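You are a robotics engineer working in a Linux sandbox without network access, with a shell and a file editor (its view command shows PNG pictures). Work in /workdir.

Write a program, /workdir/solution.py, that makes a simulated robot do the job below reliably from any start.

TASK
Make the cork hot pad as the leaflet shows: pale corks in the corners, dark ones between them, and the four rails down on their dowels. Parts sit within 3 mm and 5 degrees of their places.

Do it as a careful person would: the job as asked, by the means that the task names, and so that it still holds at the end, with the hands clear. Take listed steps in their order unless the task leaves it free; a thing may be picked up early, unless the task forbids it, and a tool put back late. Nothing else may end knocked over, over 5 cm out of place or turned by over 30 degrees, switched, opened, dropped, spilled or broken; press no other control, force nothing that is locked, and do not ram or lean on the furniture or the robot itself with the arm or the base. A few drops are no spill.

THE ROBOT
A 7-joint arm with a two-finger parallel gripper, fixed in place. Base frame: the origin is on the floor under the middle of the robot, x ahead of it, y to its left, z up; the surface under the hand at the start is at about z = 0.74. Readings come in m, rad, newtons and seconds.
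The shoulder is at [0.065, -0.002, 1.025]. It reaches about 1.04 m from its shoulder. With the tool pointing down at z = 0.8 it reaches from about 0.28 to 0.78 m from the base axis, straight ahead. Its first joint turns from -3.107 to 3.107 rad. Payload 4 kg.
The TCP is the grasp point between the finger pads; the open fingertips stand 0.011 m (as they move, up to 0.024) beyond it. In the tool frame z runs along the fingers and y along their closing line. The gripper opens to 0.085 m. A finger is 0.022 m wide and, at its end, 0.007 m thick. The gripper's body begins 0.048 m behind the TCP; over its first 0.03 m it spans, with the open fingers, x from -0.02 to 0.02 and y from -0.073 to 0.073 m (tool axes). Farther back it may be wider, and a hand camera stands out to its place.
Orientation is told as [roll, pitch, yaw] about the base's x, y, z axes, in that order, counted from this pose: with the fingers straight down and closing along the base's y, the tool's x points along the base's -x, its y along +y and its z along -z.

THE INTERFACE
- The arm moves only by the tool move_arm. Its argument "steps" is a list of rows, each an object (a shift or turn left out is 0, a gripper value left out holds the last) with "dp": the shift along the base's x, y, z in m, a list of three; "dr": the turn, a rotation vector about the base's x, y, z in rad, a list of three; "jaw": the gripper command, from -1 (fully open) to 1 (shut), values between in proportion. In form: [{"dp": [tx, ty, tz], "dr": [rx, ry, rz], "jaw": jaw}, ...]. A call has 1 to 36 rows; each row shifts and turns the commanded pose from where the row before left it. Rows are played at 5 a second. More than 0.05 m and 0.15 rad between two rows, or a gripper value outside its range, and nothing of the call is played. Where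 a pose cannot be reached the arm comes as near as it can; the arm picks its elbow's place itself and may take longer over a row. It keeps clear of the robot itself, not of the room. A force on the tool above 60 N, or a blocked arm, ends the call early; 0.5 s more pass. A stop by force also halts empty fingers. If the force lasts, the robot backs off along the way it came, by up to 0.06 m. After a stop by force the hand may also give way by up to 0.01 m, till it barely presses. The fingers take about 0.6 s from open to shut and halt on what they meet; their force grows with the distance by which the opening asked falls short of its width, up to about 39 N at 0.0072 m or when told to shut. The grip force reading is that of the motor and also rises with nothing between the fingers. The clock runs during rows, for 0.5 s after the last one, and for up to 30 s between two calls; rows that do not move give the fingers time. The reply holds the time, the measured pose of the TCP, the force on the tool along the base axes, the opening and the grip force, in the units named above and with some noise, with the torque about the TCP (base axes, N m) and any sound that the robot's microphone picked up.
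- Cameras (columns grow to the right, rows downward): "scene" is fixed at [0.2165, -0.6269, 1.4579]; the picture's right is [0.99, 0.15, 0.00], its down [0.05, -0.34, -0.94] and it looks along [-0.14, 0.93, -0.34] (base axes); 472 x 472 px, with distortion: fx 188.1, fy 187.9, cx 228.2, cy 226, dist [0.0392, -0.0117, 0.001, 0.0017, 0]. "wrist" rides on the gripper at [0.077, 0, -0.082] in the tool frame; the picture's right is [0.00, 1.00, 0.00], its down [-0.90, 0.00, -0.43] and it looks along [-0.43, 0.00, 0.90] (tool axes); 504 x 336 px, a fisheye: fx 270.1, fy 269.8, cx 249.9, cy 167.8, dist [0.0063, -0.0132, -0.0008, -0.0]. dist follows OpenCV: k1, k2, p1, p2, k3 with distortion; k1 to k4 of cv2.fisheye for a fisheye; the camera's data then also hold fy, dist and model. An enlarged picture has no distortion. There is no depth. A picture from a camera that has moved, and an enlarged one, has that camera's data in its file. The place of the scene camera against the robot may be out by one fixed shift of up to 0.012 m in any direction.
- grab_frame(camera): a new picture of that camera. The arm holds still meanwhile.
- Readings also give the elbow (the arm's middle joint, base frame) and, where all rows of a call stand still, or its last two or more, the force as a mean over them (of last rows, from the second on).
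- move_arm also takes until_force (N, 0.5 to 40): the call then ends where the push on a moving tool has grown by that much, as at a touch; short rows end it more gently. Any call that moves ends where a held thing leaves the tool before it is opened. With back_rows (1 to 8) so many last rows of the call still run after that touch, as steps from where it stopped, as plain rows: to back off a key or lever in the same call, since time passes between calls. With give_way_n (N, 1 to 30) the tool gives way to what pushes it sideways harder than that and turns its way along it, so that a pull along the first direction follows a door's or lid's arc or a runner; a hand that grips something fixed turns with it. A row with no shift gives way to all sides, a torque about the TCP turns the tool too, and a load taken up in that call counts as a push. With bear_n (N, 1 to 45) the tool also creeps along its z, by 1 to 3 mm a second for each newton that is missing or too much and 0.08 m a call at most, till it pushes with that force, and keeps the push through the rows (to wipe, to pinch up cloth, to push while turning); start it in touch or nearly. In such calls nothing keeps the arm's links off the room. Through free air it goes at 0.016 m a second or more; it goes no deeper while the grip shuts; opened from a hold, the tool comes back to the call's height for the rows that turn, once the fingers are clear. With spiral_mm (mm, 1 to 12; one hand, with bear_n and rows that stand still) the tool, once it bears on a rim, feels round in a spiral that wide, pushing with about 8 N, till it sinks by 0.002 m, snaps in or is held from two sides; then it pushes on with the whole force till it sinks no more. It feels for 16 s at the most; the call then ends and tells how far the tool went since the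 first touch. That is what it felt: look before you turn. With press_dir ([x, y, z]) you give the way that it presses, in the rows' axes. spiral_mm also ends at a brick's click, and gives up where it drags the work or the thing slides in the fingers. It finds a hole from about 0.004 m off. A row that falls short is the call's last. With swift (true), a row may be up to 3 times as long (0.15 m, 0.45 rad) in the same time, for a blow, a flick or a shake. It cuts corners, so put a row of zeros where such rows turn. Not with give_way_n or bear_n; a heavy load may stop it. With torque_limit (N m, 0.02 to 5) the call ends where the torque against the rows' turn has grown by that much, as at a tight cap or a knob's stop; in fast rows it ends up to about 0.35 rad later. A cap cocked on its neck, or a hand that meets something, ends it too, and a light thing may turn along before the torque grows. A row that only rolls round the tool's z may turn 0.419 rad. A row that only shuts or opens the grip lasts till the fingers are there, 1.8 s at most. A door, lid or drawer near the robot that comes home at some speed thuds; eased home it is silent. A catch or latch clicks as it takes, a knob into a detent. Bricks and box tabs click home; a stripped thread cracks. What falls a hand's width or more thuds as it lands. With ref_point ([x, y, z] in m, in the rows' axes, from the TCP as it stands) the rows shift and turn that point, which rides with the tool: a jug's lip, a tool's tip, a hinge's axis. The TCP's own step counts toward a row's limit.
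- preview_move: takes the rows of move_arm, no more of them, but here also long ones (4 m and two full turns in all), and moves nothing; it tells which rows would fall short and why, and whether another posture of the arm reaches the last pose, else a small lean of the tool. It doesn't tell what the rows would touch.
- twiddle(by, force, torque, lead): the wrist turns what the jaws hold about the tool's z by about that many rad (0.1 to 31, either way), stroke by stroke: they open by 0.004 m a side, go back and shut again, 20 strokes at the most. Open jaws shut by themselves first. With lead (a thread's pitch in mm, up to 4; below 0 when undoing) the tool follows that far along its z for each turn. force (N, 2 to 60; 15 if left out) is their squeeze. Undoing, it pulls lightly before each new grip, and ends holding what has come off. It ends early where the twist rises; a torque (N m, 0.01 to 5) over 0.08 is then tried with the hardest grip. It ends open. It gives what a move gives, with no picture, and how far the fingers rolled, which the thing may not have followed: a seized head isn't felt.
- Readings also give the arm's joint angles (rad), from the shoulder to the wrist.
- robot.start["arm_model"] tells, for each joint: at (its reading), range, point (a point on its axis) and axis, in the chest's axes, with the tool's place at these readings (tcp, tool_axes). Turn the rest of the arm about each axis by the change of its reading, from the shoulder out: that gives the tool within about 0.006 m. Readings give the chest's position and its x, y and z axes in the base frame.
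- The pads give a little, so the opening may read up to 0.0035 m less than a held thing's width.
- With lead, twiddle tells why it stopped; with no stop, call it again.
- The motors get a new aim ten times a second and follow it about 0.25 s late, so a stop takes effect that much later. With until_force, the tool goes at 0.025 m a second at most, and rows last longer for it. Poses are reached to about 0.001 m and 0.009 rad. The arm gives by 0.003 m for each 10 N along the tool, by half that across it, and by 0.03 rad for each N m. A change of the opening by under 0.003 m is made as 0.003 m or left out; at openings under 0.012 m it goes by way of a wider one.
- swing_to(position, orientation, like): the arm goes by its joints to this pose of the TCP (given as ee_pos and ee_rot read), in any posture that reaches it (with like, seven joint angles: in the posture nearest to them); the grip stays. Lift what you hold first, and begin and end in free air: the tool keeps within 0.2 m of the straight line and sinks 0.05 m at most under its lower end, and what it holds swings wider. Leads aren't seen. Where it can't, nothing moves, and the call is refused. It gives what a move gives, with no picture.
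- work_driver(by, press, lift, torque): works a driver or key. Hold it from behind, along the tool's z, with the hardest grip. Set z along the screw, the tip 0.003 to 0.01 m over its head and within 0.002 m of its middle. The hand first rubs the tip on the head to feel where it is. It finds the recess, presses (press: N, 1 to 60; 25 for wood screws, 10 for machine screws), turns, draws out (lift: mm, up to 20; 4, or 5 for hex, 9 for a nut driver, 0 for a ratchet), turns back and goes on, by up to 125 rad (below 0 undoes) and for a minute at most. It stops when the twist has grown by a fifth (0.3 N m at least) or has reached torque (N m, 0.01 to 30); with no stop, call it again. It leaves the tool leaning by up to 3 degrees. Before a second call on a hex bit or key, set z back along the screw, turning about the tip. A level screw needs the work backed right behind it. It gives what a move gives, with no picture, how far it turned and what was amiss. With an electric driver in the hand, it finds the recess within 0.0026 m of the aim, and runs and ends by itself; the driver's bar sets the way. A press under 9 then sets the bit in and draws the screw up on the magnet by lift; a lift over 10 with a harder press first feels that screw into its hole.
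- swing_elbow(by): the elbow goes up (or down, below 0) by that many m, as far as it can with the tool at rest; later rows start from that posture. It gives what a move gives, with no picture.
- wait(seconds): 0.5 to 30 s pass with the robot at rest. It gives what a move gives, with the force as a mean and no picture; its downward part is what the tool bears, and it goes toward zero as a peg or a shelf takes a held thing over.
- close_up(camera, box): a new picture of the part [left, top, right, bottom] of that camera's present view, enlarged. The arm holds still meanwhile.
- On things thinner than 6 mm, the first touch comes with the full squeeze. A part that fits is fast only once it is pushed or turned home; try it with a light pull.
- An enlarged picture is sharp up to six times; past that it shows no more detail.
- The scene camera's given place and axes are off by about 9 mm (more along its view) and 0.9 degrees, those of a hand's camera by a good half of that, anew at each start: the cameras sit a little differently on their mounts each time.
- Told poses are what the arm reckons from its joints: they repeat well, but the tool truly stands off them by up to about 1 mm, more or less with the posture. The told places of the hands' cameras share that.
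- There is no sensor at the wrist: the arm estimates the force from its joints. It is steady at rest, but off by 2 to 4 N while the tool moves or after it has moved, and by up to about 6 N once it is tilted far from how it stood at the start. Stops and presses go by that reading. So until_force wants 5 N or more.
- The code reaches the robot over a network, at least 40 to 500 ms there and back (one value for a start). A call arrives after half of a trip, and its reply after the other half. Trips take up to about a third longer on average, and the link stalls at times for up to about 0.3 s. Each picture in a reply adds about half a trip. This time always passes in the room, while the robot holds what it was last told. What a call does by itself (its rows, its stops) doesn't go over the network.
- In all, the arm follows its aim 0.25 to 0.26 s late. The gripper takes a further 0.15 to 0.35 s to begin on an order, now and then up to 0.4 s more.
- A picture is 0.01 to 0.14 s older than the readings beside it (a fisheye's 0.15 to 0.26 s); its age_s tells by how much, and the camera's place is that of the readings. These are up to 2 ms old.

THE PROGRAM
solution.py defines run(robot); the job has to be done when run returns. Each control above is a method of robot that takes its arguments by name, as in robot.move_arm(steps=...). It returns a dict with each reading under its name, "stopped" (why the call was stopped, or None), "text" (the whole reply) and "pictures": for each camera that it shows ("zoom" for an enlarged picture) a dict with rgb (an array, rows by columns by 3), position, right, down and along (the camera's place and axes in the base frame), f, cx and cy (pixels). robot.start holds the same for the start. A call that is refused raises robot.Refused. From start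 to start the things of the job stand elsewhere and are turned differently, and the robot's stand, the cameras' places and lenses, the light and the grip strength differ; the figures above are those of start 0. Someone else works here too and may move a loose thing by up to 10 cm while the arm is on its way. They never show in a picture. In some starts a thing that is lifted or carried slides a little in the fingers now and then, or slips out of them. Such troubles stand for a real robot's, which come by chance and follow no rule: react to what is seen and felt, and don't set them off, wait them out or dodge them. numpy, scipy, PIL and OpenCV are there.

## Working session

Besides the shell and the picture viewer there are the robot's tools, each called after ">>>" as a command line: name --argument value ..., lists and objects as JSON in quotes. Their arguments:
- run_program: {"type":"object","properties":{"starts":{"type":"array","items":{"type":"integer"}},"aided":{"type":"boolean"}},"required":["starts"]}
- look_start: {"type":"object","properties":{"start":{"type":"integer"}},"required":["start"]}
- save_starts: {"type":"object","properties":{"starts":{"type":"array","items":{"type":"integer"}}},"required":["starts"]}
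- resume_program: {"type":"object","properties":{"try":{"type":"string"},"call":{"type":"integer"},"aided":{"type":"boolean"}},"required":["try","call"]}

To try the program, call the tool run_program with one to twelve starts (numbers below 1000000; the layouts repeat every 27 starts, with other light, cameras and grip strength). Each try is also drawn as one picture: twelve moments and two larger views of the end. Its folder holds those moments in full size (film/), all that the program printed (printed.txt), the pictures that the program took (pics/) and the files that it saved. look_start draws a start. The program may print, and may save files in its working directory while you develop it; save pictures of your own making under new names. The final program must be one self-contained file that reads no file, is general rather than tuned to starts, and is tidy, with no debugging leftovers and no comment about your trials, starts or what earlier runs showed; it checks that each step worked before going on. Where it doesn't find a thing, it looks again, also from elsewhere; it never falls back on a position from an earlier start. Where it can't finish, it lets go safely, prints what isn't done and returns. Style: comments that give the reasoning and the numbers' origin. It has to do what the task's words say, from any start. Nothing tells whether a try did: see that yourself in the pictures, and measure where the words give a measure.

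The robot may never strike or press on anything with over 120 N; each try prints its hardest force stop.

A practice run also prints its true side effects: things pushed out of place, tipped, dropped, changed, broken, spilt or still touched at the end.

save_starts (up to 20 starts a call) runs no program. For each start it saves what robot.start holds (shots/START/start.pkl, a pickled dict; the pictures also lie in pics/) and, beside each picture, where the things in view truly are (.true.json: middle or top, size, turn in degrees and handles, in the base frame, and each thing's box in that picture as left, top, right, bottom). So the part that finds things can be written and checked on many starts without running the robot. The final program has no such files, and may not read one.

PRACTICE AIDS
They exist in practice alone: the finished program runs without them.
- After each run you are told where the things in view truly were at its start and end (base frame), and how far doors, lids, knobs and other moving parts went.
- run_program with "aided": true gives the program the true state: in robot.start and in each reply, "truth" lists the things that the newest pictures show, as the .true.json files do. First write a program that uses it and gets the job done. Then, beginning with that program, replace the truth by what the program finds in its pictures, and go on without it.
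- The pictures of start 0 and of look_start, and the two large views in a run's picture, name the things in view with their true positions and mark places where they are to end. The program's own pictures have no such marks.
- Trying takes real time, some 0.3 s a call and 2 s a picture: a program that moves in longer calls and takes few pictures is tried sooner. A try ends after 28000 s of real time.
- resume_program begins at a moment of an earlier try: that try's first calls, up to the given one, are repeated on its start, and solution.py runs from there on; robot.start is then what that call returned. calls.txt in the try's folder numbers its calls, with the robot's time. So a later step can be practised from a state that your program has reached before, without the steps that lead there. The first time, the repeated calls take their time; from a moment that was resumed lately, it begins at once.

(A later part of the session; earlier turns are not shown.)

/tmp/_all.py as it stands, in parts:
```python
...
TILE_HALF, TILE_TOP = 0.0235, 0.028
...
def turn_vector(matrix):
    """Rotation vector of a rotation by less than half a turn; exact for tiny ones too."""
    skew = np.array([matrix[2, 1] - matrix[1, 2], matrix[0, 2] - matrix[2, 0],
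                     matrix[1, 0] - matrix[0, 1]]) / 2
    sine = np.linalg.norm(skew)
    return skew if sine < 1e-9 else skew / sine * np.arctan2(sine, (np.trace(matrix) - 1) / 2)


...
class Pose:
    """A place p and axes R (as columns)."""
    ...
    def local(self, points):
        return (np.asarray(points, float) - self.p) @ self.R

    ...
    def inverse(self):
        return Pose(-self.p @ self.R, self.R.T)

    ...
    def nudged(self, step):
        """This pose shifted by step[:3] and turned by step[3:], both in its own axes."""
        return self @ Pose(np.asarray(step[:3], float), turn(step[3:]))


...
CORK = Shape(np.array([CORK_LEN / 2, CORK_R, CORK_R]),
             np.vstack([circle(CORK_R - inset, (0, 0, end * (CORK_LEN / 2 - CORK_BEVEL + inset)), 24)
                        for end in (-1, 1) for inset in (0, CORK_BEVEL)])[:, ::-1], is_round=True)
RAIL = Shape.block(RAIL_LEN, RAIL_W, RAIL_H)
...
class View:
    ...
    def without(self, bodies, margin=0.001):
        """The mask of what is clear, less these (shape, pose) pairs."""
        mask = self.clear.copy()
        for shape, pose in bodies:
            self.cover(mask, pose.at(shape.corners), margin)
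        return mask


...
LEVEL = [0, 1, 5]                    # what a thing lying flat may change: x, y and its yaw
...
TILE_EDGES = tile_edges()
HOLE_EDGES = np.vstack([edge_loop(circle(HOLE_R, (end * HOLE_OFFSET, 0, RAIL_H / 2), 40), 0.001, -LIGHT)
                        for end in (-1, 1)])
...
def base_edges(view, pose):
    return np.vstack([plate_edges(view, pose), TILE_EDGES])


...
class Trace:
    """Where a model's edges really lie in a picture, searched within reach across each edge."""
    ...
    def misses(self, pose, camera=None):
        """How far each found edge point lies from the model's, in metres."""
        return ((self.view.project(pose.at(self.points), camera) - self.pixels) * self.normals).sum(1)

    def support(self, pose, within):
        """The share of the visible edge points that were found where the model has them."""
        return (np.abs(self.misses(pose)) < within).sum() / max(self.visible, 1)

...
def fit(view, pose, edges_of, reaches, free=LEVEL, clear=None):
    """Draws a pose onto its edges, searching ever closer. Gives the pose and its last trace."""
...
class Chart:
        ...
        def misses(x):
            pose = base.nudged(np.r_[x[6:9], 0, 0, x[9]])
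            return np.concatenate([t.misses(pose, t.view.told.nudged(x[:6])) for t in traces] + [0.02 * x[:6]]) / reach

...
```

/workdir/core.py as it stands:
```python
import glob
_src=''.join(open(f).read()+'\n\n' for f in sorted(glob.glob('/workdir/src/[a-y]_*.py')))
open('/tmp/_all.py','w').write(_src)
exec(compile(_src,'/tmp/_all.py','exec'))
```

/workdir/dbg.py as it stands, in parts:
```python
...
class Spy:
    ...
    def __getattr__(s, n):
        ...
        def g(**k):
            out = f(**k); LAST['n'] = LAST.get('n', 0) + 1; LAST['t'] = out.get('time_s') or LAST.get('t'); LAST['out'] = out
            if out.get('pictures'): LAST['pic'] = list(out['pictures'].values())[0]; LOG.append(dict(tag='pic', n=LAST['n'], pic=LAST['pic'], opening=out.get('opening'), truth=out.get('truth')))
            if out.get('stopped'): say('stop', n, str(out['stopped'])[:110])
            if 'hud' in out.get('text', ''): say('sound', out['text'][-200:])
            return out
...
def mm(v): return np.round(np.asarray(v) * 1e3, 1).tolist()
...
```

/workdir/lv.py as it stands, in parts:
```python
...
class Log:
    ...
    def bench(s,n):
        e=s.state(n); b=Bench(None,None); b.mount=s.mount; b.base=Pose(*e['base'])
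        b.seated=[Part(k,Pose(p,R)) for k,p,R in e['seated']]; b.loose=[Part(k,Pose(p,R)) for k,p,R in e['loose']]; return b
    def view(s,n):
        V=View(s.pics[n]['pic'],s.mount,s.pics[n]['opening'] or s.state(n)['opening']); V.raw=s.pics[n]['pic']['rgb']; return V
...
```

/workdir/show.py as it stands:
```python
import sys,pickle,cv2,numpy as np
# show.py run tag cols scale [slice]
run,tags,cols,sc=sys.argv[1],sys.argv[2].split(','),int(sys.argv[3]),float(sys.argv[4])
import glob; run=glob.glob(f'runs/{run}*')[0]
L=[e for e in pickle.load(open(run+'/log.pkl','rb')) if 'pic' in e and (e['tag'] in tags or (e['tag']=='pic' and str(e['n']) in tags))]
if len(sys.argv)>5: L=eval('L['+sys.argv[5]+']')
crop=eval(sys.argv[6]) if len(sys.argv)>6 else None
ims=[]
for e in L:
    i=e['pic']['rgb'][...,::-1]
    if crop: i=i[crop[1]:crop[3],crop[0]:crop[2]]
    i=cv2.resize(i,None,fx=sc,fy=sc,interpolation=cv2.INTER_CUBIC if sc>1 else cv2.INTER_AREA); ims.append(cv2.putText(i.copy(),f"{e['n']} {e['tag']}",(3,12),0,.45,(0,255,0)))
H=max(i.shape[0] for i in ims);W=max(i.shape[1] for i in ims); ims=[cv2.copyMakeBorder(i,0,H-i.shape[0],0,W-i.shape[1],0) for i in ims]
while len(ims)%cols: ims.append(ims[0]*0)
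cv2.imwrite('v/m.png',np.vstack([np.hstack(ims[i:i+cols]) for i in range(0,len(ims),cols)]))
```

View /workdir/v/m.png

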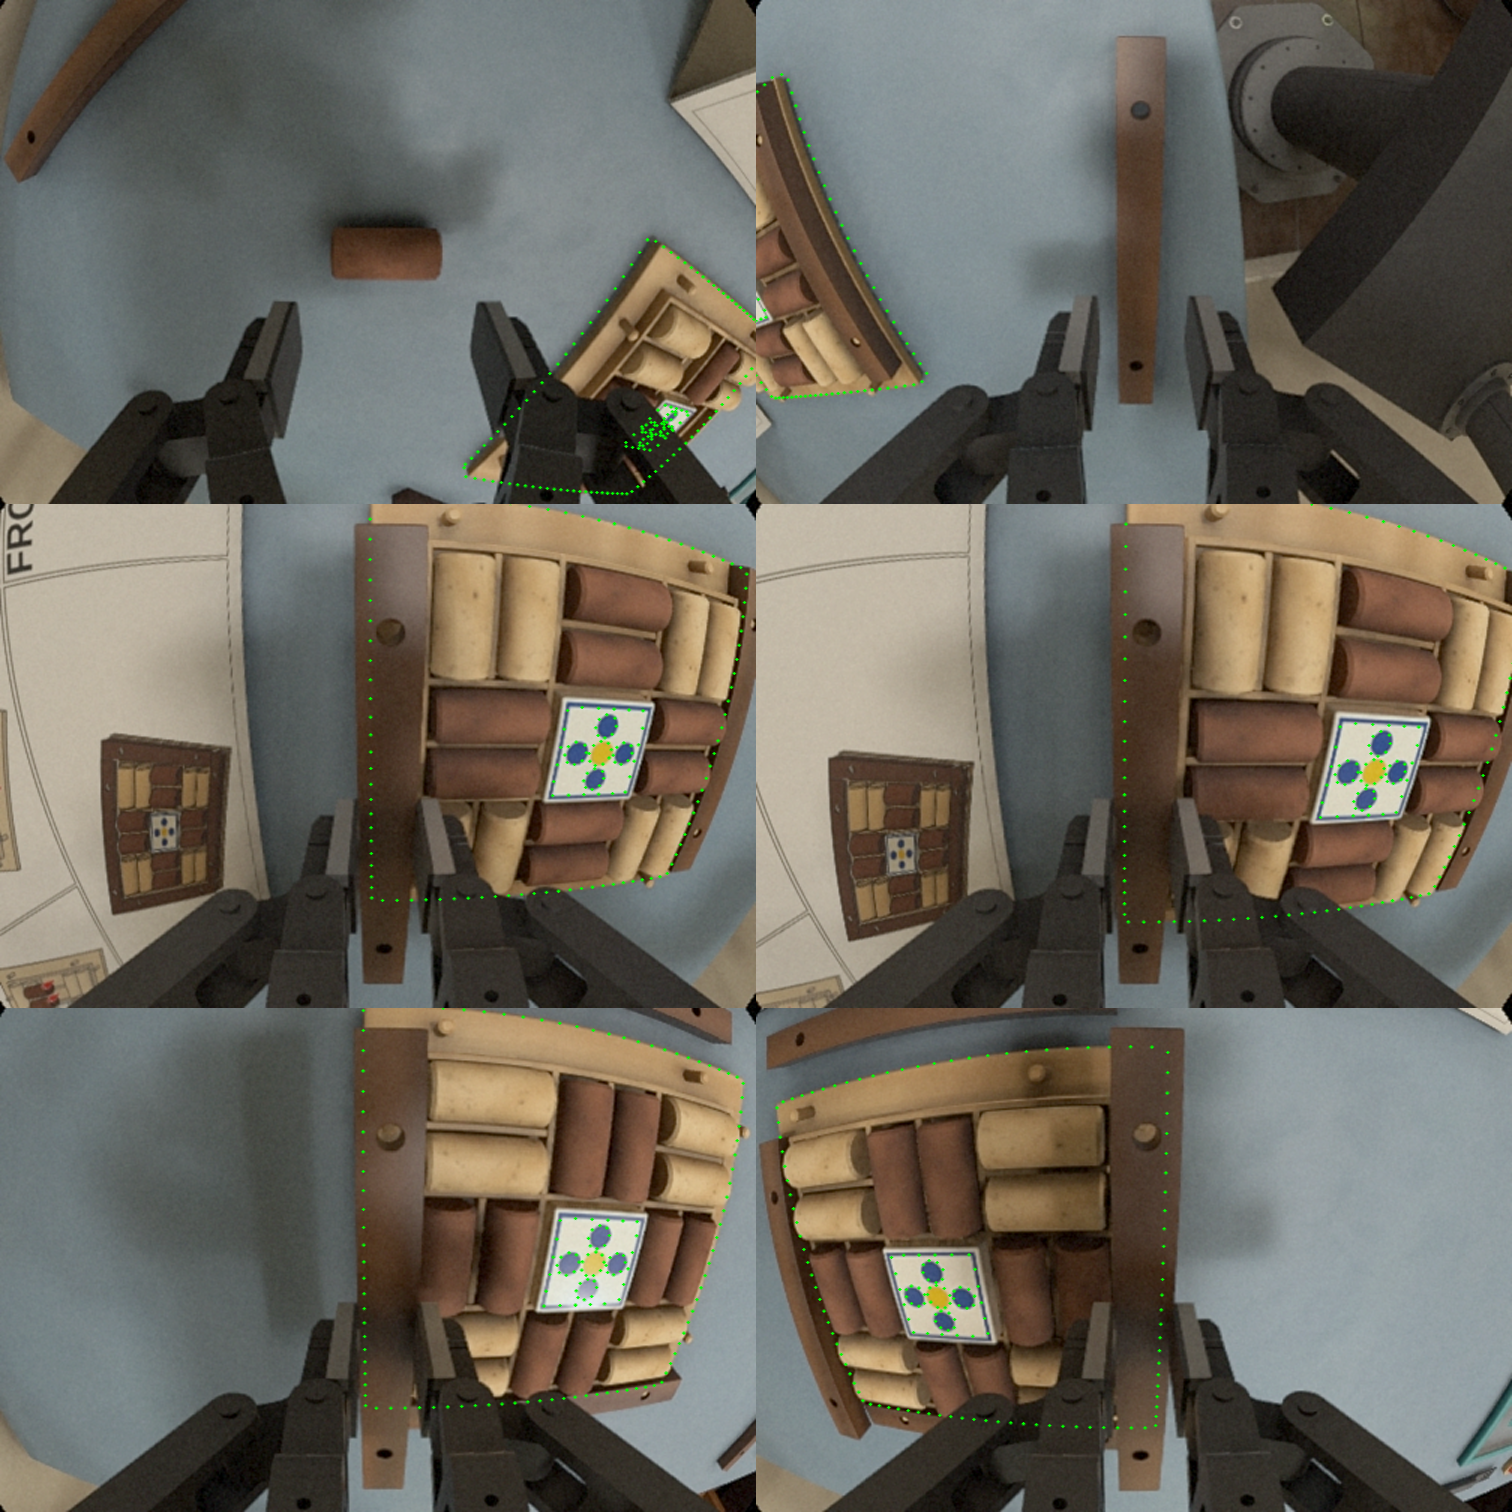

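```bash
cd /workdir; python3 show.py 011 274,280,316,322,332,336 3 1; grep -n "" runs/011_start4/calls.txt | sed -n '270,279p;312,321p' | cut -c1-220; python3 - <<'E'
from lv import *
G=Log('011')
for n in (267,269,274,280,288,290,295,309,311,316,322):
    T=G.pics[n]['truth']; T=T['things'] if isinstance(T,dict) else T
    print(n,[(mm(G.base.local(t['centre'])),t['yaw'],t['tilt'],t['foot_top_z']) for t in T if 'rail' in t['name'] and np.linalg.norm(G.base.local(t['centre']))<.13])
E
```

```text
270:270 449.7 s move_arm
271:271 451.8 s move_arm
272:272 453.0 s move_arm
273:273 454.2 s move_arm
274:274 454.4 s grab_frame
275:275 456.7 s move_arm
276:276 457.7 s move_arm
277:277 460.4 s move_arm
278:278 461.8 s move_arm
279:279 462.9 s move_arm
312:312 515.7 s move_arm
313:313 517.9 s move_arm
314:314 519.0 s move_arm
315:315 520.2 s move_arm
316:316 520.4 s grab_frame
317:317 522.7 s move_arm
318:318 523.6 s move_arm
319:319 526.0 s move_arm
320:320 527.2 s move_arm
321:321 528.4 s move_arm
267 [([9.1, -85.9, 58.0], -40.0, 0, [0.789, 0.806])]
269 [([8.2, -88.0, 42.0], -40.0, 0, [0.773, 0.79])]
274 [([9.6, -88.1, 18.0], -40.0, 0, [0.75, 0.766])]
280 [([9.6, -88.1, 18.0], -40.0, 0, [0.75, 0.766])]
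288 [([9.6, -88.1, 18.0], -40.0, 0, [0.75, 0.766]), ([-8.8, 92.6, 57.0], -40.0, 0, [0.789, 0.805])]
290 [([9.6, -88.1, 18.0], -40.0, 0, [0.75, 0.766]), ([-8.8, 92.6, 41.0], -39.0, 0, [0.773, 0.79])]
295 [([9.6, -88.1, 18.0], -40.0, 0, [0.75, 0.766]), ([-8.0, 124.5, 8.0], -41.0, 180, [0.74, 0.756])]
309 [([9.6, -88.1, 18.0], -40.0, 0, [0.75, 0.766]), ([-8.0, 124.5, 8.0], -41.0, 180, [0.74, 0.756]), ([-89.2, -6.3, 58.0], 50.0, 0, [0.789, 0.806])]
311 [([9.6, -88.1, 18.0], -40.0, 0, [0.75, 0.766]), ([-8.0, 124.5, 8.0], -41.0, 180, [0.74, 0.756]), ([-88.0, -7.9, 40.0], 50.0, 0, [0.772, 0.789])]
316 [([9.6, -88.1, 18.0], -40.0, 0, [0.75, 0.766]), ([-8.0, 124.5, 8.0], -41.0, 180, [0.74, 0.756]), ([-88.0, -7.9, 27.0], 50.0, 7, [0.75, 0.783])]
322 [([9.6, -88.1, 18.0], -40.0, 0, [0.75, 0.766]), ([-8.0, 124.5, 8.0], -41.0, 180, [0.74, 0.756]), ([-88.0, -7.9, 27.0], 50.0, 6, [0.75, 0.784])]
```

View /workdir/v/m.png

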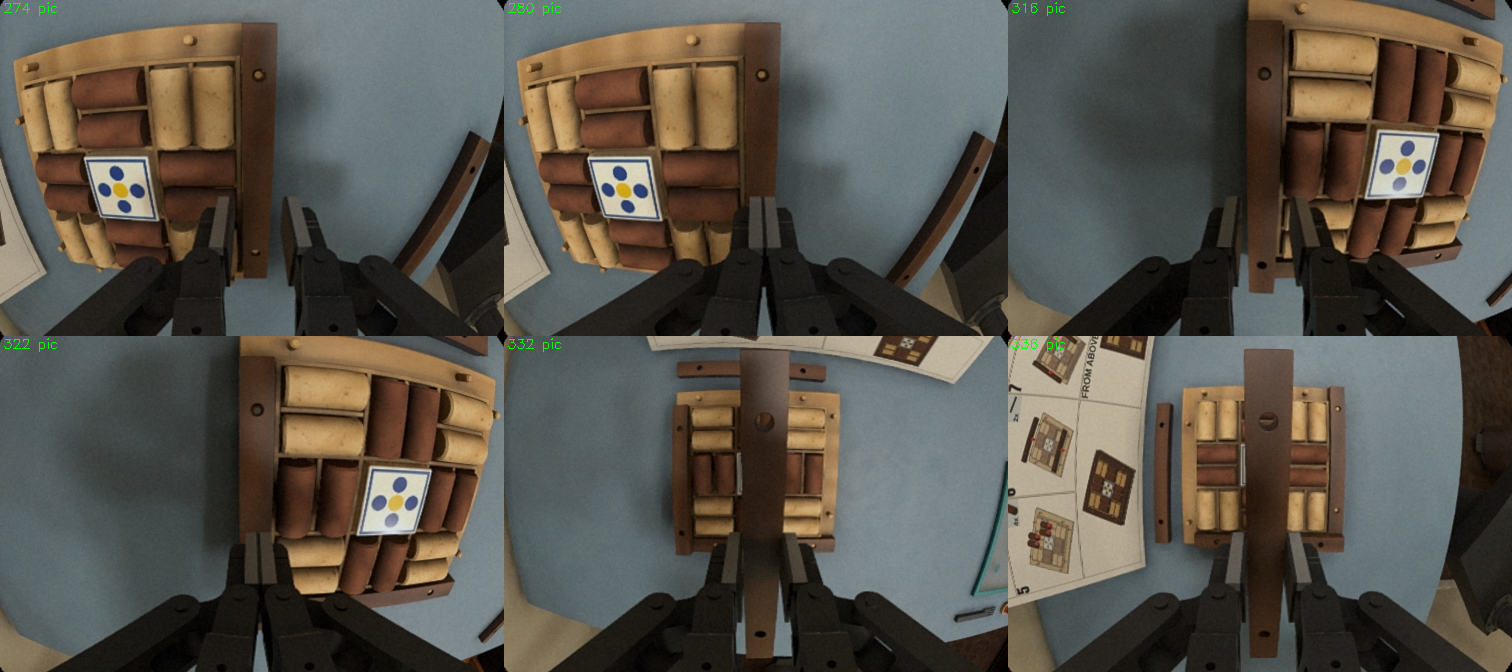

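```bash
cd /workdir; sed -i "s/opening=out.get('opening'), truth/opening=LAST.get('opening'), truth/; s/LAST\['out'\] = out/LAST['opening'] = out.get('opening', LAST.get('opening'))/" dbg.py; python3 - <<'E'
from lv import *
G=Log('011')
hov=[e for e in G.L if e['tag']=='hover']
def show(p,t): return f"{np.array(mm(G.base.local(p.p)))} {np.degrees(p.yaw-G.base.yaw):.2f} s{t.support(p,.0005):.2f} m{np.median(t.misses(p))*1e3:.2f}"
for n in [e['n'] for e in hov][8:16]+[267,269,274,288,290,295,309,311,316,330]:
    V=G.view(n); b=G.bench(n); h=[e for e in hov if e['n']<=n][-1]; H=Pose(*h['in_hand']); sh=RAIL if n>=267 else CORK
    clear=V.without([(p.shape,G.base@p.pose) for p in b.seated]+[(sh,V.tool@H)])
    out=[show(*fit(V,G.base,e,(.002,.001,.001),fr,clear)) for e,fr in((lambda v,p:TILE_EDGES,LEVEL),(lambda v,p:TILE_EDGES,LEVEL+[2]),(base_edges,LEVEL),(base_edges,LEVEL+[2]))]
    print(n,' | '.join(out))
for n in (267,269,288,290,309,311,330,332,334):
    V=G.view(n); h=[e for e in hov if e['n']<=n][-1]; H=Pose(*h['in_hand']); out=[]
    for e,fr in((rail_edges,[0,1,2,4,5]),(rail_edges,[0,1,4,5]),(lambda v,p:HOLE_EDGES,[0,1,4,5]),(lambda v,p:HOLE_EDGES,[0,1,2,5])):
        p,t=fit(V,V.tool@H,e,(.002,.001,.001),fr); d=H.inverse()@V.tool.inverse()@p
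        out.append(f"{np.array(mm(d.p))} {np.degrees(turn_vector(d.R))[1:]} s{t.support(p,.0005):.2f} m{np.median(t.misses(p))*1e3:.2f}")
    print(n,H.R[0,0].round(),' | '.join(out))
E
```

```text
141 [-0.7  0.1  0. ] 0.03 s1.00 m-0.05 | [-0.4  0.2  0.8] -0.04 s1.00 m0.00 | [-0.6  0.1  0. ] 0.12 s0.97 m-0.08 | [-0.5  0.2  0.4] 0.01 s0.98 m-0.01
155 [ 0. -0.  0.] 0.05 s1.00 m-0.06 | [ 0.3 -0.   1.1] 0.03 s1.00 m0.01 | [-0. -0.  0.] 0.03 s0.97 m-0.12 | [ 0.1 -0.   0.4] -0.01 s0.97 m-0.01
169 [0.  0.1 0. ] 0.01 s0.94 m-0.04 | [0.1 0.1 0.7] -0.02 s0.94 m-0.00 | [0.  0.1 0. ] -0.01 s0.95 m-0.01 | [ 0.   0.1 -0.1] -0.02 s0.95 m-0.03
183 [-0.5  0.3  0. ] -0.05 s1.00 m0.00 | [-0.3  0.2  0.4] -0.05 s1.00 m0.01 | [-0.2  0.1  0. ] -0.02 s0.99 m-0.06 | [-0.1  0.1  0.3] 0.06 s0.97 m0.03
197 [-0.1  0.4  0. ] -0.06 s1.00 m-0.02 | [0.1 0.2 0.3] -0.05 s1.00 m0.02 | [-0.1  0.3  0. ] -0.15 s0.97 m-0.00 | [-0.1  0.3 -0.1] -0.20 s0.97 m-0.00
211 [-0.5 -0.9  0. ] 0.02 s0.97 m0.04 | [-0.1 -0.6  0.7] -0.01 s1.00 m0.04 | [ 0.1 -0.7  0. ] 0.05 s0.84 m-0.12 | [ 0.2 -0.5  0.6] -0.04 s0.96 m0.03
225 [ 0.2 -0.1  0. ] -0.12 s0.97 m0.03 | [ 0.4 -0.2 -0.3] -0.10 s0.97 m0.02 | [-0.1  0.1  0. ] -0.03 s0.99 m0.02 | [-0.1  0.1  0. ] -0.01 s0.98 m0.04
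239 [-0.6 -0.2  0. ] 0.07 s1.00 m0.07 | [-1.  -0.3 -0.5] 0.21 s1.00 m0.05 | [-0.8 -0.3  0. ] 0.07 s0.83 m0.09 | [-1.1 -0.2 -0.3] -0.04 s0.85 m0.02
267 [-0.6  0.3  0. ] -0.11 s1.00 m0.05 | [-0.7  0.4 -0.2] -0.12 s0.98 m0.04 | [-0.4  0.2  0. ] -0.22 s0.93 m0.08 | [-0.2 -0.   0.4] -0.06 s0.90 m0.09
269 [-0.9  1.1  0. ] -0.24 s0.99 m0.04 | [-0.6  0.8  0.5] -0.24 s0.98 m0.06 | [-0.8  1.1  0. ] -0.46 s0.80 m-0.01 | [-0.3  0.5  0.9] -0.02 s0.89 m0.06
274 [-0.5  0.9  0. ] -0.18 s1.00 m0.04 | [-0.4  0.8  0.2] -0.20 s1.00 m0.05 | [-0.4  0.9  0. ] -0.31 s0.86 m-0.00 | [-0.   0.4  0.7] -0.07 s0.92 m0.09
288 [-0.  -0.8  0. ] 0.09 s1.00 m0.06 | [ 0.  -0.8  0.1] 0.07 s1.00 m0.07 | [ 0.1 -0.8  0. ] 0.17 s0.97 m0.01 | [ 0.1 -0.6  0.4] 0.08 s0.99 m0.05
290 [ 0.2 -0.9  0. ] -0.05 s1.00 m0.03 | [ 0.5 -0.6  0.4] 0.02 s1.00 m0.04 | [ 0.3 -0.9  0. ] 0.21 s1.00 m0.01 | [ 0.4 -0.6  0.4] 0.11 s1.00 m0.02
295 [ 0.1 -1.   0. ] -0.00 s1.00 m0.03 | [ 0.2 -0.9  0. ] -0.01 s1.00 m0.04 | [ 0.2 -1.   0. ] 0.20 s0.99 m0.01 | [ 0.3 -0.8  0.3] 0.12 s0.98 m0.03
309 [0.7 0.2 0. ] -0.03 s1.00 m0.02 | [0.7 0.2 0. ] -0.01 s1.00 m0.03 | [0.7 0.2 0. ] 0.04 s0.98 m0.04 | [ 0.9  0.1 -0.3] 0.11 s0.99 m0.01
311 [1.  0.3 0. ] 0.10 s0.96 m-0.01 | [0.6 0.6 0.5] 0.03 s0.96 m0.01 | [1.  0.3 0. ] -0.04 s0.94 m-0.00 | [0.9 0.4 0.1] -0.05 s0.96 m0.01
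316 [0.7 0.1 0. ] 0.12 s1.00 m0.01 | [0.3 0.4 0.6] 0.10 s1.00 m0.03 | [0.7 0.1 0. ] 0.10 s0.98 m0.02 | [ 0.8 -0.  -0.2] 0.09 s0.99 m0.01
330 [-0.7 -0.5  0. ] -0.10 s1.00 m0.05 | [-0.5 -0.3  0.4] -0.12 s1.00 m0.06 | [-0.7 -0.5  0. ] -0.10 s1.00 m0.05 | [-0.5 -0.3  0.4] -0.12 s1.00 m0.06
267 -1.0 [0.  0.  0.9] [-0.13 -0.16] s0.80 m0.03 | [ 0.1  0.1 -0. ] [-0.65 -0.2 ] s0.76 m-0.04 | [0.4 0.3 0. ] [-0.97 -0.13] s0.98 m-0.01 | [-0.2  0.   1.5] [ 0.   -0.23] s0.91 m0.02
269 -1.0 [-0.   0.   0.9] [-0.18 -0.15] s0.92 m0.03 | [ 0.2  0.1 -0. ] [-0.64 -0.18] s0.87 m-0.04 | [ 0.3  0.1 -0. ] [-1.01 -0.22] s0.96 m0.02 | [-0.2  0.1  1.4] [ 0.   -0.16] s0.98 m0.05
288 -1.0 [-0.6  0.1  1.4] [ 0.44 -0.04] s0.73 m0.03 | [-0.2  0.1 -0. ] [-0.43  0.01] s0.72 m-0.02 | [-0.1  0.1 -0. ] [-0.62 -0.05] s0.96 m-0.00 | [-0.5  0.1  1. ] [0. 0.] s0.96 m0.02
290 -1.0 [-0.4  0.1  1. ] [ 0.29 -0.01] s0.72 m0.03 | [-0.1  0.1 -0. ] [-0.37  0.03] s0.72 m-0.03 | [-0.1  0.1 -0. ] [-0.53  0.  ] s1.00 m0.01 | [-0.3  0.1  0.7] [-0.    0.03] s1.00 m0.04
309 1.0 [ 0.6 -0.1  2.2] [-0.69  0.02] s0.63 m0.04 | [-0.3 -0.1 -0. ] [0.5  0.14] s0.57 m0.03 | [-0.3 -0.4 -0. ] [0.65 0.22] s0.67 m0.07 | [ 0.2 -0.4  1. ] [-0.    0.25] s0.72 m0.06
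311 1.0 [ 0.4 -0.1  2. ] [-0.63  0.03] s0.66 m0.06 | [-0.2 -0.1 -0. ] [0.52 0.14] s0.63 m0.03 | [-0.3 -0.4 -0. ] [0.67 0.18] s0.89 m0.07 | [ 0.1 -0.4  0.9] [-0.    0.21] s0.91 m0.11
330 1.0 [ 0.2 -0.   1.9] [0.1  0.13] s0.78 m0.03 | [-0.4 -0.2 -0. ] [ 1.27 -0.01] s0.63 m-0.03 | [-0.5 -0.2 -0. ] [ 1.51 -0.07] s0.65 m0.11 | [ 0.4 -0.3  2.3] [0.   0.23] s0.76 m0.08
332 1.0 [ 0.3 -0.1  2.1] [-0.23  0.06] s0.66 m0.04 | [-0.6 -0.2  0. ] [1.19 0.09] s0.50 m0.00 | [-0.6 -0.4 -0. ] [1.31 0.08] s0.70 m0.06 | [ 0.5 -0.1  2.4] [ 0. -0.] s0.89 m0.01
334 1.0 [ 0.2 -0.1  1.8] [0.09 0.09] s0.60 m0.03 | [-0.5 -0.2  0. ] [1.07 0.08] s0.51 m-0.03 | [-0.2  0.2 -0. ] [1.59 0.2 ] s0.65 m0.05 | [0.7 0.2 2.4] [-0.    0.15] s0.76 m0.08
```

```bash
cd /workdir; cat > t7.py <<'E'
from lv import *
G=Log('011')
hov=[e for e in G.L if e['tag']=='hover']
cal=sorted(G.pics)[2:10]; print(cal)
def clear_of(V,n):
    b=G.bench(n); h=[e for e in hov if n-3<=e['n']<=n]; bodies=[(p.shape,G.base@p.pose) for p in b.seated] if n>40 else []
    if h: bodies.append((RAIL if n>=267 else CORK,V.tool@Pose(*h[-1]['in_hand'])))
    return V.without(bodies)
def bundle(ns,free,perview=0):
    W=[G.view(n) for n in ns]; C=[clear_of(V,n) for V,n in zip(W,ns)]; f0=W[0].focal.copy(); k0=W[0].fisheye.copy()
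    x=np.r_[G.mount,np.zeros(8)]
    def setx(x,W=W):
        for V in W: V.camera=V.told.nudged(x[:6]); V.focal=f0*(1+x[10]*free[0]+x[12]*free[2]*np.array([1,-1])); V.fisheye=k0+[x[11]*free[1],0,0,0]
        return G.base.nudged(np.r_[x[6:9],0,0,x[9]])
    for reach in (.002,.001):
        b=setx(x); T=[Trace(V,b,base_edges(V,b),reach,c) for V,c in zip(W,C)]
        def mis(x):
            b=setx(x); return np.concatenate([t.misses(b)-x[13]*free[3]*(abs(t.points[:,2]-TILE_TOP)>1e-6) for t in T]+[.02*x[:6],.001*x[10:]])/reach
        r=least_squares(mis,x,loss='soft_l1',f_scale=.2,x_scale=.001); x=r.x
    print(len(ns),free,(x*1e3).round(1),round(r.cost,1)); B=setx(x); out=[];o2=[]
    for n in (269,290,311,330):
        V=G.view(n); setx(x,[V]); p,t=fit(V,B,base_edges,(.002,.001,.001),LEVEL,clear_of(V,n)); out.append(np.r_[mm(B.local(p.p))[:2],np.degrees(p.yaw-B.yaw)])
        H=Pose(*[e for e in hov if e['n']<=n][-1]['in_hand']); p,t=fit(V,V.tool@H,rail_edges,(.002,.001,.001),[0,1,2,4,5]); o2.append(mm((H.inverse()@V.tool.inverse()@p).p)[2])
    print('    ',*out,o2)
for ns in (cal,cal+[e['n'] for e in hov]):
    for free in ((0,0,0,0),(1,0,0,0),(1,1,0,0),(1,1,1,0),(0,0,0,1),(1,0,0,1)): bundle(ns,free)
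E
python3 t7.py
```

```text
[6, 8, 10, 12, 14, 17, 19, 21]
8 (0, 0, 0, 0) [-3.6  2.8 -1.8  0.1 -0.3 -4.8 -0.  -0.   0.  -0.   0.   0.   0.   0. ] 57.1
     [-0.8   1.1  -0.42] [ 0.3 -0.9  0.2] [1.   0.3  0.02] [-0.7  -0.5  -0.01] [0.9, 1.0, 2.0, 1.9]
8 (1, 0, 0, 0) [-3.6  2.7  0.  -0.5 -0.3 -4.7 -0.   0.   0.2 -0.2 -7.8  0.   0.   0. ] 50.4
     [-0.6   0.8  -0.42] [ 0.3  -0.5   0.26] [0.6  0.4  0.27] [-0.5  -0.3  -0.09] [0.2, 0.3, 1.2, 1.2]
8 (1, 1, 0, 0) [-3.6  2.7  0.  -0.4 -0.3 -4.7 -0.  -0.   0.2 -0.1 -8.   0.4  0.   0. ] 50.9
     [-0.5  0.8 -0.4] [ 0.3  -0.5   0.25] [0.6  0.4  0.28] [-0.5  -0.3  -0.12] [0.3, 0.2, 1.3, 1.2]
8 (1, 1, 1, 0) [-3.6  2.8 -0.1 -0.3 -0.1 -4.8 -0.  -0.   0.2  0.  -7.8 -0.3  0.9  0. ] 48.6
     [-0.7  0.8 -0.6] [ 0.4  -0.4   0.33] [0.6  0.4  0.27] [-0.5 -0.4 -0.1] [0.5, 0.4, 1.2, 1.5]
8 (0, 0, 0, 1) [-3.5  2.9 -1.1  0.6 -0.3 -4.6 -0.   0.   0.2 -0.1  0.   0.   0.   0.4] 41.4
     [-0.5   0.6  -0.03] [ 0.3  -0.4  -0.17] [ 0.5   0.4  -0.18] [-0.3  -0.3  -0.09] [0.3, 0.4, 1.4, 1.3]
8 (1, 0, 0, 1) [-3.5  2.8 -0.6  0.3 -0.4 -4.7 -0.   0.   0.2 -0.2 -3.1  0.   0.   0.3] 41.7
     [-0.5   0.6  -0.13] [ 0.3  -0.3   0.02] [0.4 0.5 0. ] [-0.3  -0.3  -0.07] [0.2, 0.2, 1.2, 1.1]
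29 (0, 0, 0, 0) [-3.4  3.  -1.7  0.9 -1.6 -3.3 -0.1 -0.   0.2 -2.8  0.   0.   0.   0. ] 154.8
     [-0.5  1.  -0.3] [ 0.2  -0.7   0.18] [0.8  0.2  0.03] [-0.6  -0.2  -0.02] [0.8, 0.9, 1.9, 1.9]
29 (1, 0, 0, 0) [-3.4  2.9 -0.4  0.6 -1.5 -3.3 -0.1 -0.   0.4 -2.8 -6.2  0.   0.   0. ] 139.0
     [-0.3   0.9  -0.31] [ 0.2  -0.4   0.25] [0.6  0.3  0.18] [-0.4  -0.1  -0.05] [0.4, 0.4, 1.4, 1.4]
29 (1, 1, 0, 0) [-3.4  3.  -0.4  0.7 -1.5 -3.3 -0.1 -0.   0.4 -2.7 -6.7  0.5  0.   0. ] 138.7
     [-0.3   0.9  -0.28] [ 0.2  -0.4   0.22] [0.6  0.3  0.22] [-0.5  -0.2  -0.01] [0.4, 0.5, 1.5, 1.5]
29 (1, 1, 1, 0) [-3.4  3.  -0.4  0.8 -1.5 -3.3 -0.1 -0.   0.4 -2.7 -6.7  0.3  0.3  0. ] 138.5
     [-0.4   0.9  -0.34] [ 0.2  -0.4   0.24] [0.6  0.3  0.19] [-0.4  -0.2  -0.01] [0.5, 0.4, 1.4, 1.4]
29 (0, 0, 0, 1) [-3.4  3.  -1.1  1.2 -1.4 -3.2 -0.1 -0.   0.3 -2.7  0.   0.   0.   0.4] 103.0
     [-0.4   0.6   0.04] [ 0.2  -0.2  -0.18] [ 0.4   0.3  -0.09] [-0.2 -0.1  0. ] [0.3, 0.3, 1.3, 1.2]
29 (1, 0, 0, 1) [-3.4  3.  -0.7  1.1 -1.4 -3.1 -0.1 -0.   0.4 -2.8 -2.4  0.   0.   0.4] 101.1
     [-0.3   0.6  -0.04] [ 0.2  -0.1  -0.11] [ 0.3   0.3  -0.04] [-0.2  -0.   -0.06] [0.2, 0.2, 1.2, 1.1]
```

```bash
cd /workdir && ls && wc -l src/* && cat build.sh && cat src/a_head.py src/b_arm.py
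```

```text
build.sh
core.py
dbg.py
geo.py
geo2.py
lay.py
lib0.py
lv.py
mm.py
mont.py
pics
runs
sc.py
shots
show.py
solution.py
src
start0
t1.py
t2.py
t3.py
t4.py
t5.py
t6.py
t7.py
t_cal.py
t_hand.py
v
x1.py
x2.py
x3.py
x4.py
x5.py
  132 src/a_head.py
  127 src/b_arm.py
  155 src/c_view.py
  194 src/d_fit.py
   79 src/e_parts.py
  204 src/f_bench.py
  117 src/g_plan.py
  180 src/h_job.py
 1188 total
#!/bin/bash
cd /workdir
python3 - "$@" <<'P'
import glob,sys
s='\n\n'.join(open(f).read() for f in sorted(glob.glob('src/[a-y]_*.py')))
for f in sys.argv[1:]: s+=open(f).read()
open('solution.py','w').write(s)
P
python3 -c "import solution"
"""Assemble the cork hot pad: sixteen corks into their pockets, four rails onto their dowels.

Everything is found with the wrist camera, whose mount is first calibrated on the base's centre
tile. Each part is looked at again just before it is taken, the base just before a part is set
down, and each part once more when it is in place. Lengths are in metres, angles in radians.
"""
from dataclasses import dataclass

import cv2
import numpy as np
from scipy.optimize import least_squares
from scipy.stats import siegelslopes

# ---- The kit, measured in enlarged pictures. Heights count from the table. The base's frame has
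# ---- x along the pale corks, to the right, and y away from the robot.
PLATE_HALF, PLATE_TOP = 0.098, 0.010
CELL, WALL, WALL_TOP = 0.052, 0.0025, 0.020
TILE_HALF, TILE_TOP = 0.0235, 0.028
DOT_OFFSET, BLUE_DOT_R, YELLOW_DOT_R = 0.01245, 0.00525, 0.00577
TILE_BORDER = (0.02024, 0.02196)
DOWEL_R, DOWEL_TOP = 0.003, 0.024
CORK_LEN, CORK_R, CORK_BEVEL = 0.045, 0.0105, 0.001
RAIL_LEN, RAIL_W, RAIL_H = 0.176, 0.018, 0.016
HOLE_OFFSET, HOLE_R = 0.060, 0.0036
RAIL_SEAT = (0.009, -0.0885)      # middle of the front rail; the others follow as a pinwheel
LEAFLET_SLOPE = np.radians(27)    # it stands behind the base and leans back by about 30 degrees

# ---- The robot, from its data sheet.
TABLE_GUESS = 0.74                # only a first value; the calibration measures the table
DOWN = np.diag([-1.0, 1.0, -1.0])  # tool axes with the fingers straight down and yaw 0
UP = np.array([0.0, 0.0, 1.0])
CAMERA_AT = np.array([0.0765, 0.0, -0.0817])
CAMERA_AXES = np.array([[0, 1, 0], [-0.9027, 0, -0.4303], [-0.4303, 0, 0.9027]]).T
MAX_OPENING = 0.085
FINGER_WIDTH = 0.022


class Trouble(Exception):
    """A step did not work and cannot be mended where it happened."""


# ------------------------------------------------------------------------------------ geometry

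def turn(vector):
    """Rotation matrix of a rotation vector."""
    return cv2.Rodrigues(np.asarray(vector, float))[0]


def turn_vector(matrix):
    """Rotation vector of a rotation by less than half a turn; exact for tiny ones too."""
    skew = np.array([matrix[2, 1] - matrix[1, 2], matrix[0, 2] - matrix[2, 0],
                     matrix[1, 0] - matrix[0, 1]]) / 2
    sine = np.linalg.norm(skew)
    return skew if sine < 1e-9 else skew / sine * np.arctan2(sine, (np.trace(matrix) - 1) / 2)


def about_z(angle):
    return turn([0.0, 0.0, angle])


def heading(angle):
    return np.array([np.cos(angle), np.sin(angle), 0.0])


def unit(v):
    return v / np.maximum(np.linalg.norm(v, axis=-1, keepdims=True), 1e-12)


def wrap(angle, period=2 * np.pi):
    return (angle + period / 2) % period - period / 2


@dataclass(frozen=True)
class Pose:
    """A place p and axes R (as columns)."""
    p: np.ndarray
    R: np.ndarray

    @staticmethod
    def flat(p, yaw):
        return Pose(np.asarray(p, float), about_z(yaw))

    @property
    def yaw(self):
        return np.arctan2(self.R[1, 0], self.R[0, 0])

    def at(self, points):
        """Outer coordinates of points given in this frame."""
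        return np.asarray(points, float) @ self.R.T + self.p

    def local(self, points):
        return (np.asarray(points, float) - self.p) @ self.R

    def __matmul__(self, other):
        return Pose(self.at(other.p), self.R @ other.R)

    def inverse(self):
        return Pose(-self.p @ self.R, self.R.T)

    def shifted(self, by):
        return Pose(self.p + by, self.R)

    def raised(self, by):
        return self.shifted(UP * by)

    def swung(self, vector, about):
        """This pose turned by a rotation vector about a point."""
        rotation = turn(vector)
        return Pose(about + rotation @ (self.p - about), rotation @ self.R)

    def nudged(self, step):
        """This pose shifted by step[:3] and turned by step[3:], both in its own axes."""
        return self @ Pose(np.asarray(step[:3], float), turn(step[3:]))


def tool_pose(p, yaw, lean=(0.0, 0.0, 0.0)):
    return Pose(np.asarray(p, float), turn(lean) @ about_z(yaw) @ DOWN)


def yaw_and_lean(pose):
    """Splits a tool's orientation into a yaw and a level rotation vector that follows it."""
    axis = np.cross(-UP, pose.R[:, 2])
    lean = unit(axis) * np.arctan2(np.linalg.norm(axis), -pose.R[2, 2])
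    upright = turn(-lean) @ pose.R @ DOWN
    return np.arctan2(upright[1, 0], upright[0, 0]), lean


def tip_depth(opening):
    """How far the fingertips stand beyond the TCP. They swing on 57 mm links, from 11 mm when
    open to 24 mm when shut; touching down at five openings bears this curve out to 0.3 mm."""
    return np.sqrt(0.05715 ** 2 - (opening / 2 - 0.0058) ** 2) - 0.0329


# ----------------------------------------------------------------------------------------- arm

class Arm:
    """Moves the tool between poses and keeps track of the pose last commanded."""

    REACH = 0.722            # shoulder to wrist; the stretched arm has 0.735
    DEAD_ZONE = np.radians(25)   # joint 7 ends where the camera faces the robot's own axis

    def __init__(self, robot):
        self.robot = robot
        self.model = {key: np.array(value) for key, value in robot.start["arm_model"].items()}
        self.chest = np.array(robot.start["chest position"])
        points = self.model["point"]
        self.shoulder = self.chest + [points[0][0], points[0][1], points[1][2]]
        self.hand_length = np.linalg.norm(self.model["tcp"] - points[5])
        self._read(robot.start)
        self.aim = self.pose

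    def _read(self, reply):
        roll, pitch, yaw = reply["ee_rot"]
        rotation = about_z(yaw) @ turn([0, pitch, 0]) @ turn([roll, 0, 0]) @ DOWN
        self.pose = Pose(np.array(reply["ee_pos"], float), rotation)
        self.joints = np.array(reply["joint angles"], float)
        self.opening = reply["opening"]
        self.force = np.array(reply.get("mean force", reply["ft_force"]), float)
        self.stopped = reply["stopped"]

    def wrist(self, pose):
        """The wrist's centre, seen from the shoulder."""
        return pose.p - self.hand_length * pose.R[:, 2] - self.shoulder

    def azimuth(self, point):
        return np.arctan2(point[1] - self.shoulder[1], point[0] - self.shoulder[0])

    def winding(self, pose):
        """The tool's yaw, unwrapped so that moving between two values never passes joint 7's end."""
        azimuth = self.azimuth(self.wrist(pose) + self.shoulder)
        return azimuth - (azimuth - yaw_and_lean(pose)[0]) % (2 * np.pi), azimuth

    def in_reach(self, pose):
        return 0.27 < np.linalg.norm(self.wrist(pose)) <= self.REACH

    def can_take(self, pose):
        yaw, azimuth = self.winding(pose)
        return self.in_reach(pose) and abs(wrap(yaw - azimuth)) > self.DEAD_ZONE

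    def leaned_into_reach(self, pose, about, axis=None, limit=0.7, rise=0.0):
        """The pose leaned as little as needed about a point (and about a given axis, if any) so
        that it is in reach, also when raised by rise. None if no lean up to limit will do."""
        outward = heading(self.azimuth(about))
        best_axis = np.cross(outward, UP)
        axis = best_axis if axis is None else axis * np.copysign(1.0, axis @ best_axis)
        for angle in np.arange(0.0, limit + 1e-6, 0.01):
            leaned = pose.swung(axis * angle, about)
            if self.in_reach(leaned) and self.in_reach(leaned.raised(rise)):
                return leaned
        return None

    def between(self, start, goal, step=0.04):
        """Poses along a straight move, one for each row; rows may turn 0.15 rad at most."""
        (yaw0, _), (yaw1, _) = self.winding(start), self.winding(goal)
        lean0, lean1 = yaw_and_lean(start)[1], yaw_and_lean(goal)[1]
        angle = abs(yaw1 - yaw0) + np.linalg.norm(lean1 - lean0)
        count = int(max(np.linalg.norm(goal.p - start.p) / step, angle / min(0.14, 5 * step))) + 1
        return [tool_pose(start.p + t * (goal.p - start.p), yaw0 + t * (yaw1 - yaw0),
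                          lean0 + t * (lean1 - lean0)) for t in np.arange(1, count + 1) / count]

    def move(self, *goals, step=0.04, opening=None, rest=1, **guards):
        """Goes straight from goal to goal, then rests for some rows. True unless it was stopped."""
        poses = [self.aim]
        for goal in goals:
            poses += self.between(poses[-1], goal, step)
        poses += [poses[-1]] * rest
        rows = [{"dp": (b.p - a.p).tolist(), "dr": turn_vector(b.R @ a.R.T).tolist()}
                for a, b in zip(poses, poses[1:])]
        if opening is not None:
            rows[0]["jaw"] = float(np.clip(1 - 2 * opening / MAX_OPENING, -1, 1))
        for first in range(0, len(rows), 36):
            self._read(self.robot.move_arm(steps=rows[first:first + 36], **guards))
            self.aim = poses[min(first + 36, len(rows))]
            if self.stopped or np.linalg.norm(self.pose.p - self.aim.p) > 0.012:
                self.aim = self.pose
                self.stopped = self.stopped or "fell short"
                return False
        return True

    def settle(self):
        """Lets the reckoned aim follow the readings a little, in free air, so it cannot drift.
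        Single readings scatter about the aim by 0.3 mm and a quarter of a degree."""
        error = np.r_[self.aim.local(self.pose.p), turn_vector(self.aim.R.T @ self.pose.R)]
        self.aim = self.aim.nudged(0.2 * error)

    def set_fingers(self, opening):
        """The fingers may start 0.75 s late and need up to 0.6 s; the reply comes 0.5 s after."""
        return self.move(opening=opening, rest=5)

    def forward(self, joints):
        pose = Pose(np.zeros(3), np.eye(3))
        for axis, point, angle in zip(self.model["axis"], self.model["point"], joints - self.model["at"]):
            rotation = turn(unit(axis) * angle)
            pose = pose @ Pose(point - rotation @ point, rotation)
        return (pose @ Pose(self.model["tcp"], self.model["tool_axes"].T)).shifted(self.chest)

    def swing(self, goal):
        """Goes by the joints into the plain elbow-up posture at goal. For free air only."""
        yaw, azimuth = self.winding(goal)

        def miss(joints):
            pose = self.forward(joints)
            return np.r_[pose.p - goal.p, 0.3 * (pose.R - goal.R).ravel(), 0.01 * joints[2]]

        like = least_squares(miss, [azimuth, 0.6, 0, 1.3, 0, 1.2, np.pi + yaw - azimuth]).x
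        r = goal.R @ DOWN
        angles = [np.arctan2(r[2, 1], r[2, 2]), -np.arcsin(r[2, 0]), np.arctan2(r[1, 0], r[0, 0])]
        self._read(self.robot.swing_to(position=goal.p.tolist(), like=like.tolist(),
                                       orientation=[float(a) for a in angles]))
        self.aim = self.pose if self.stopped else goal

    def raise_elbow(self):
        """Turning the tool lets the elbow wander sideways; this brings it back on top."""
        if abs(self.joints[2]) > 0.6:
            try:
                self._read(self.robot.swing_elbow(by=0.2))
            except self.robot.Refused:
                pass
```

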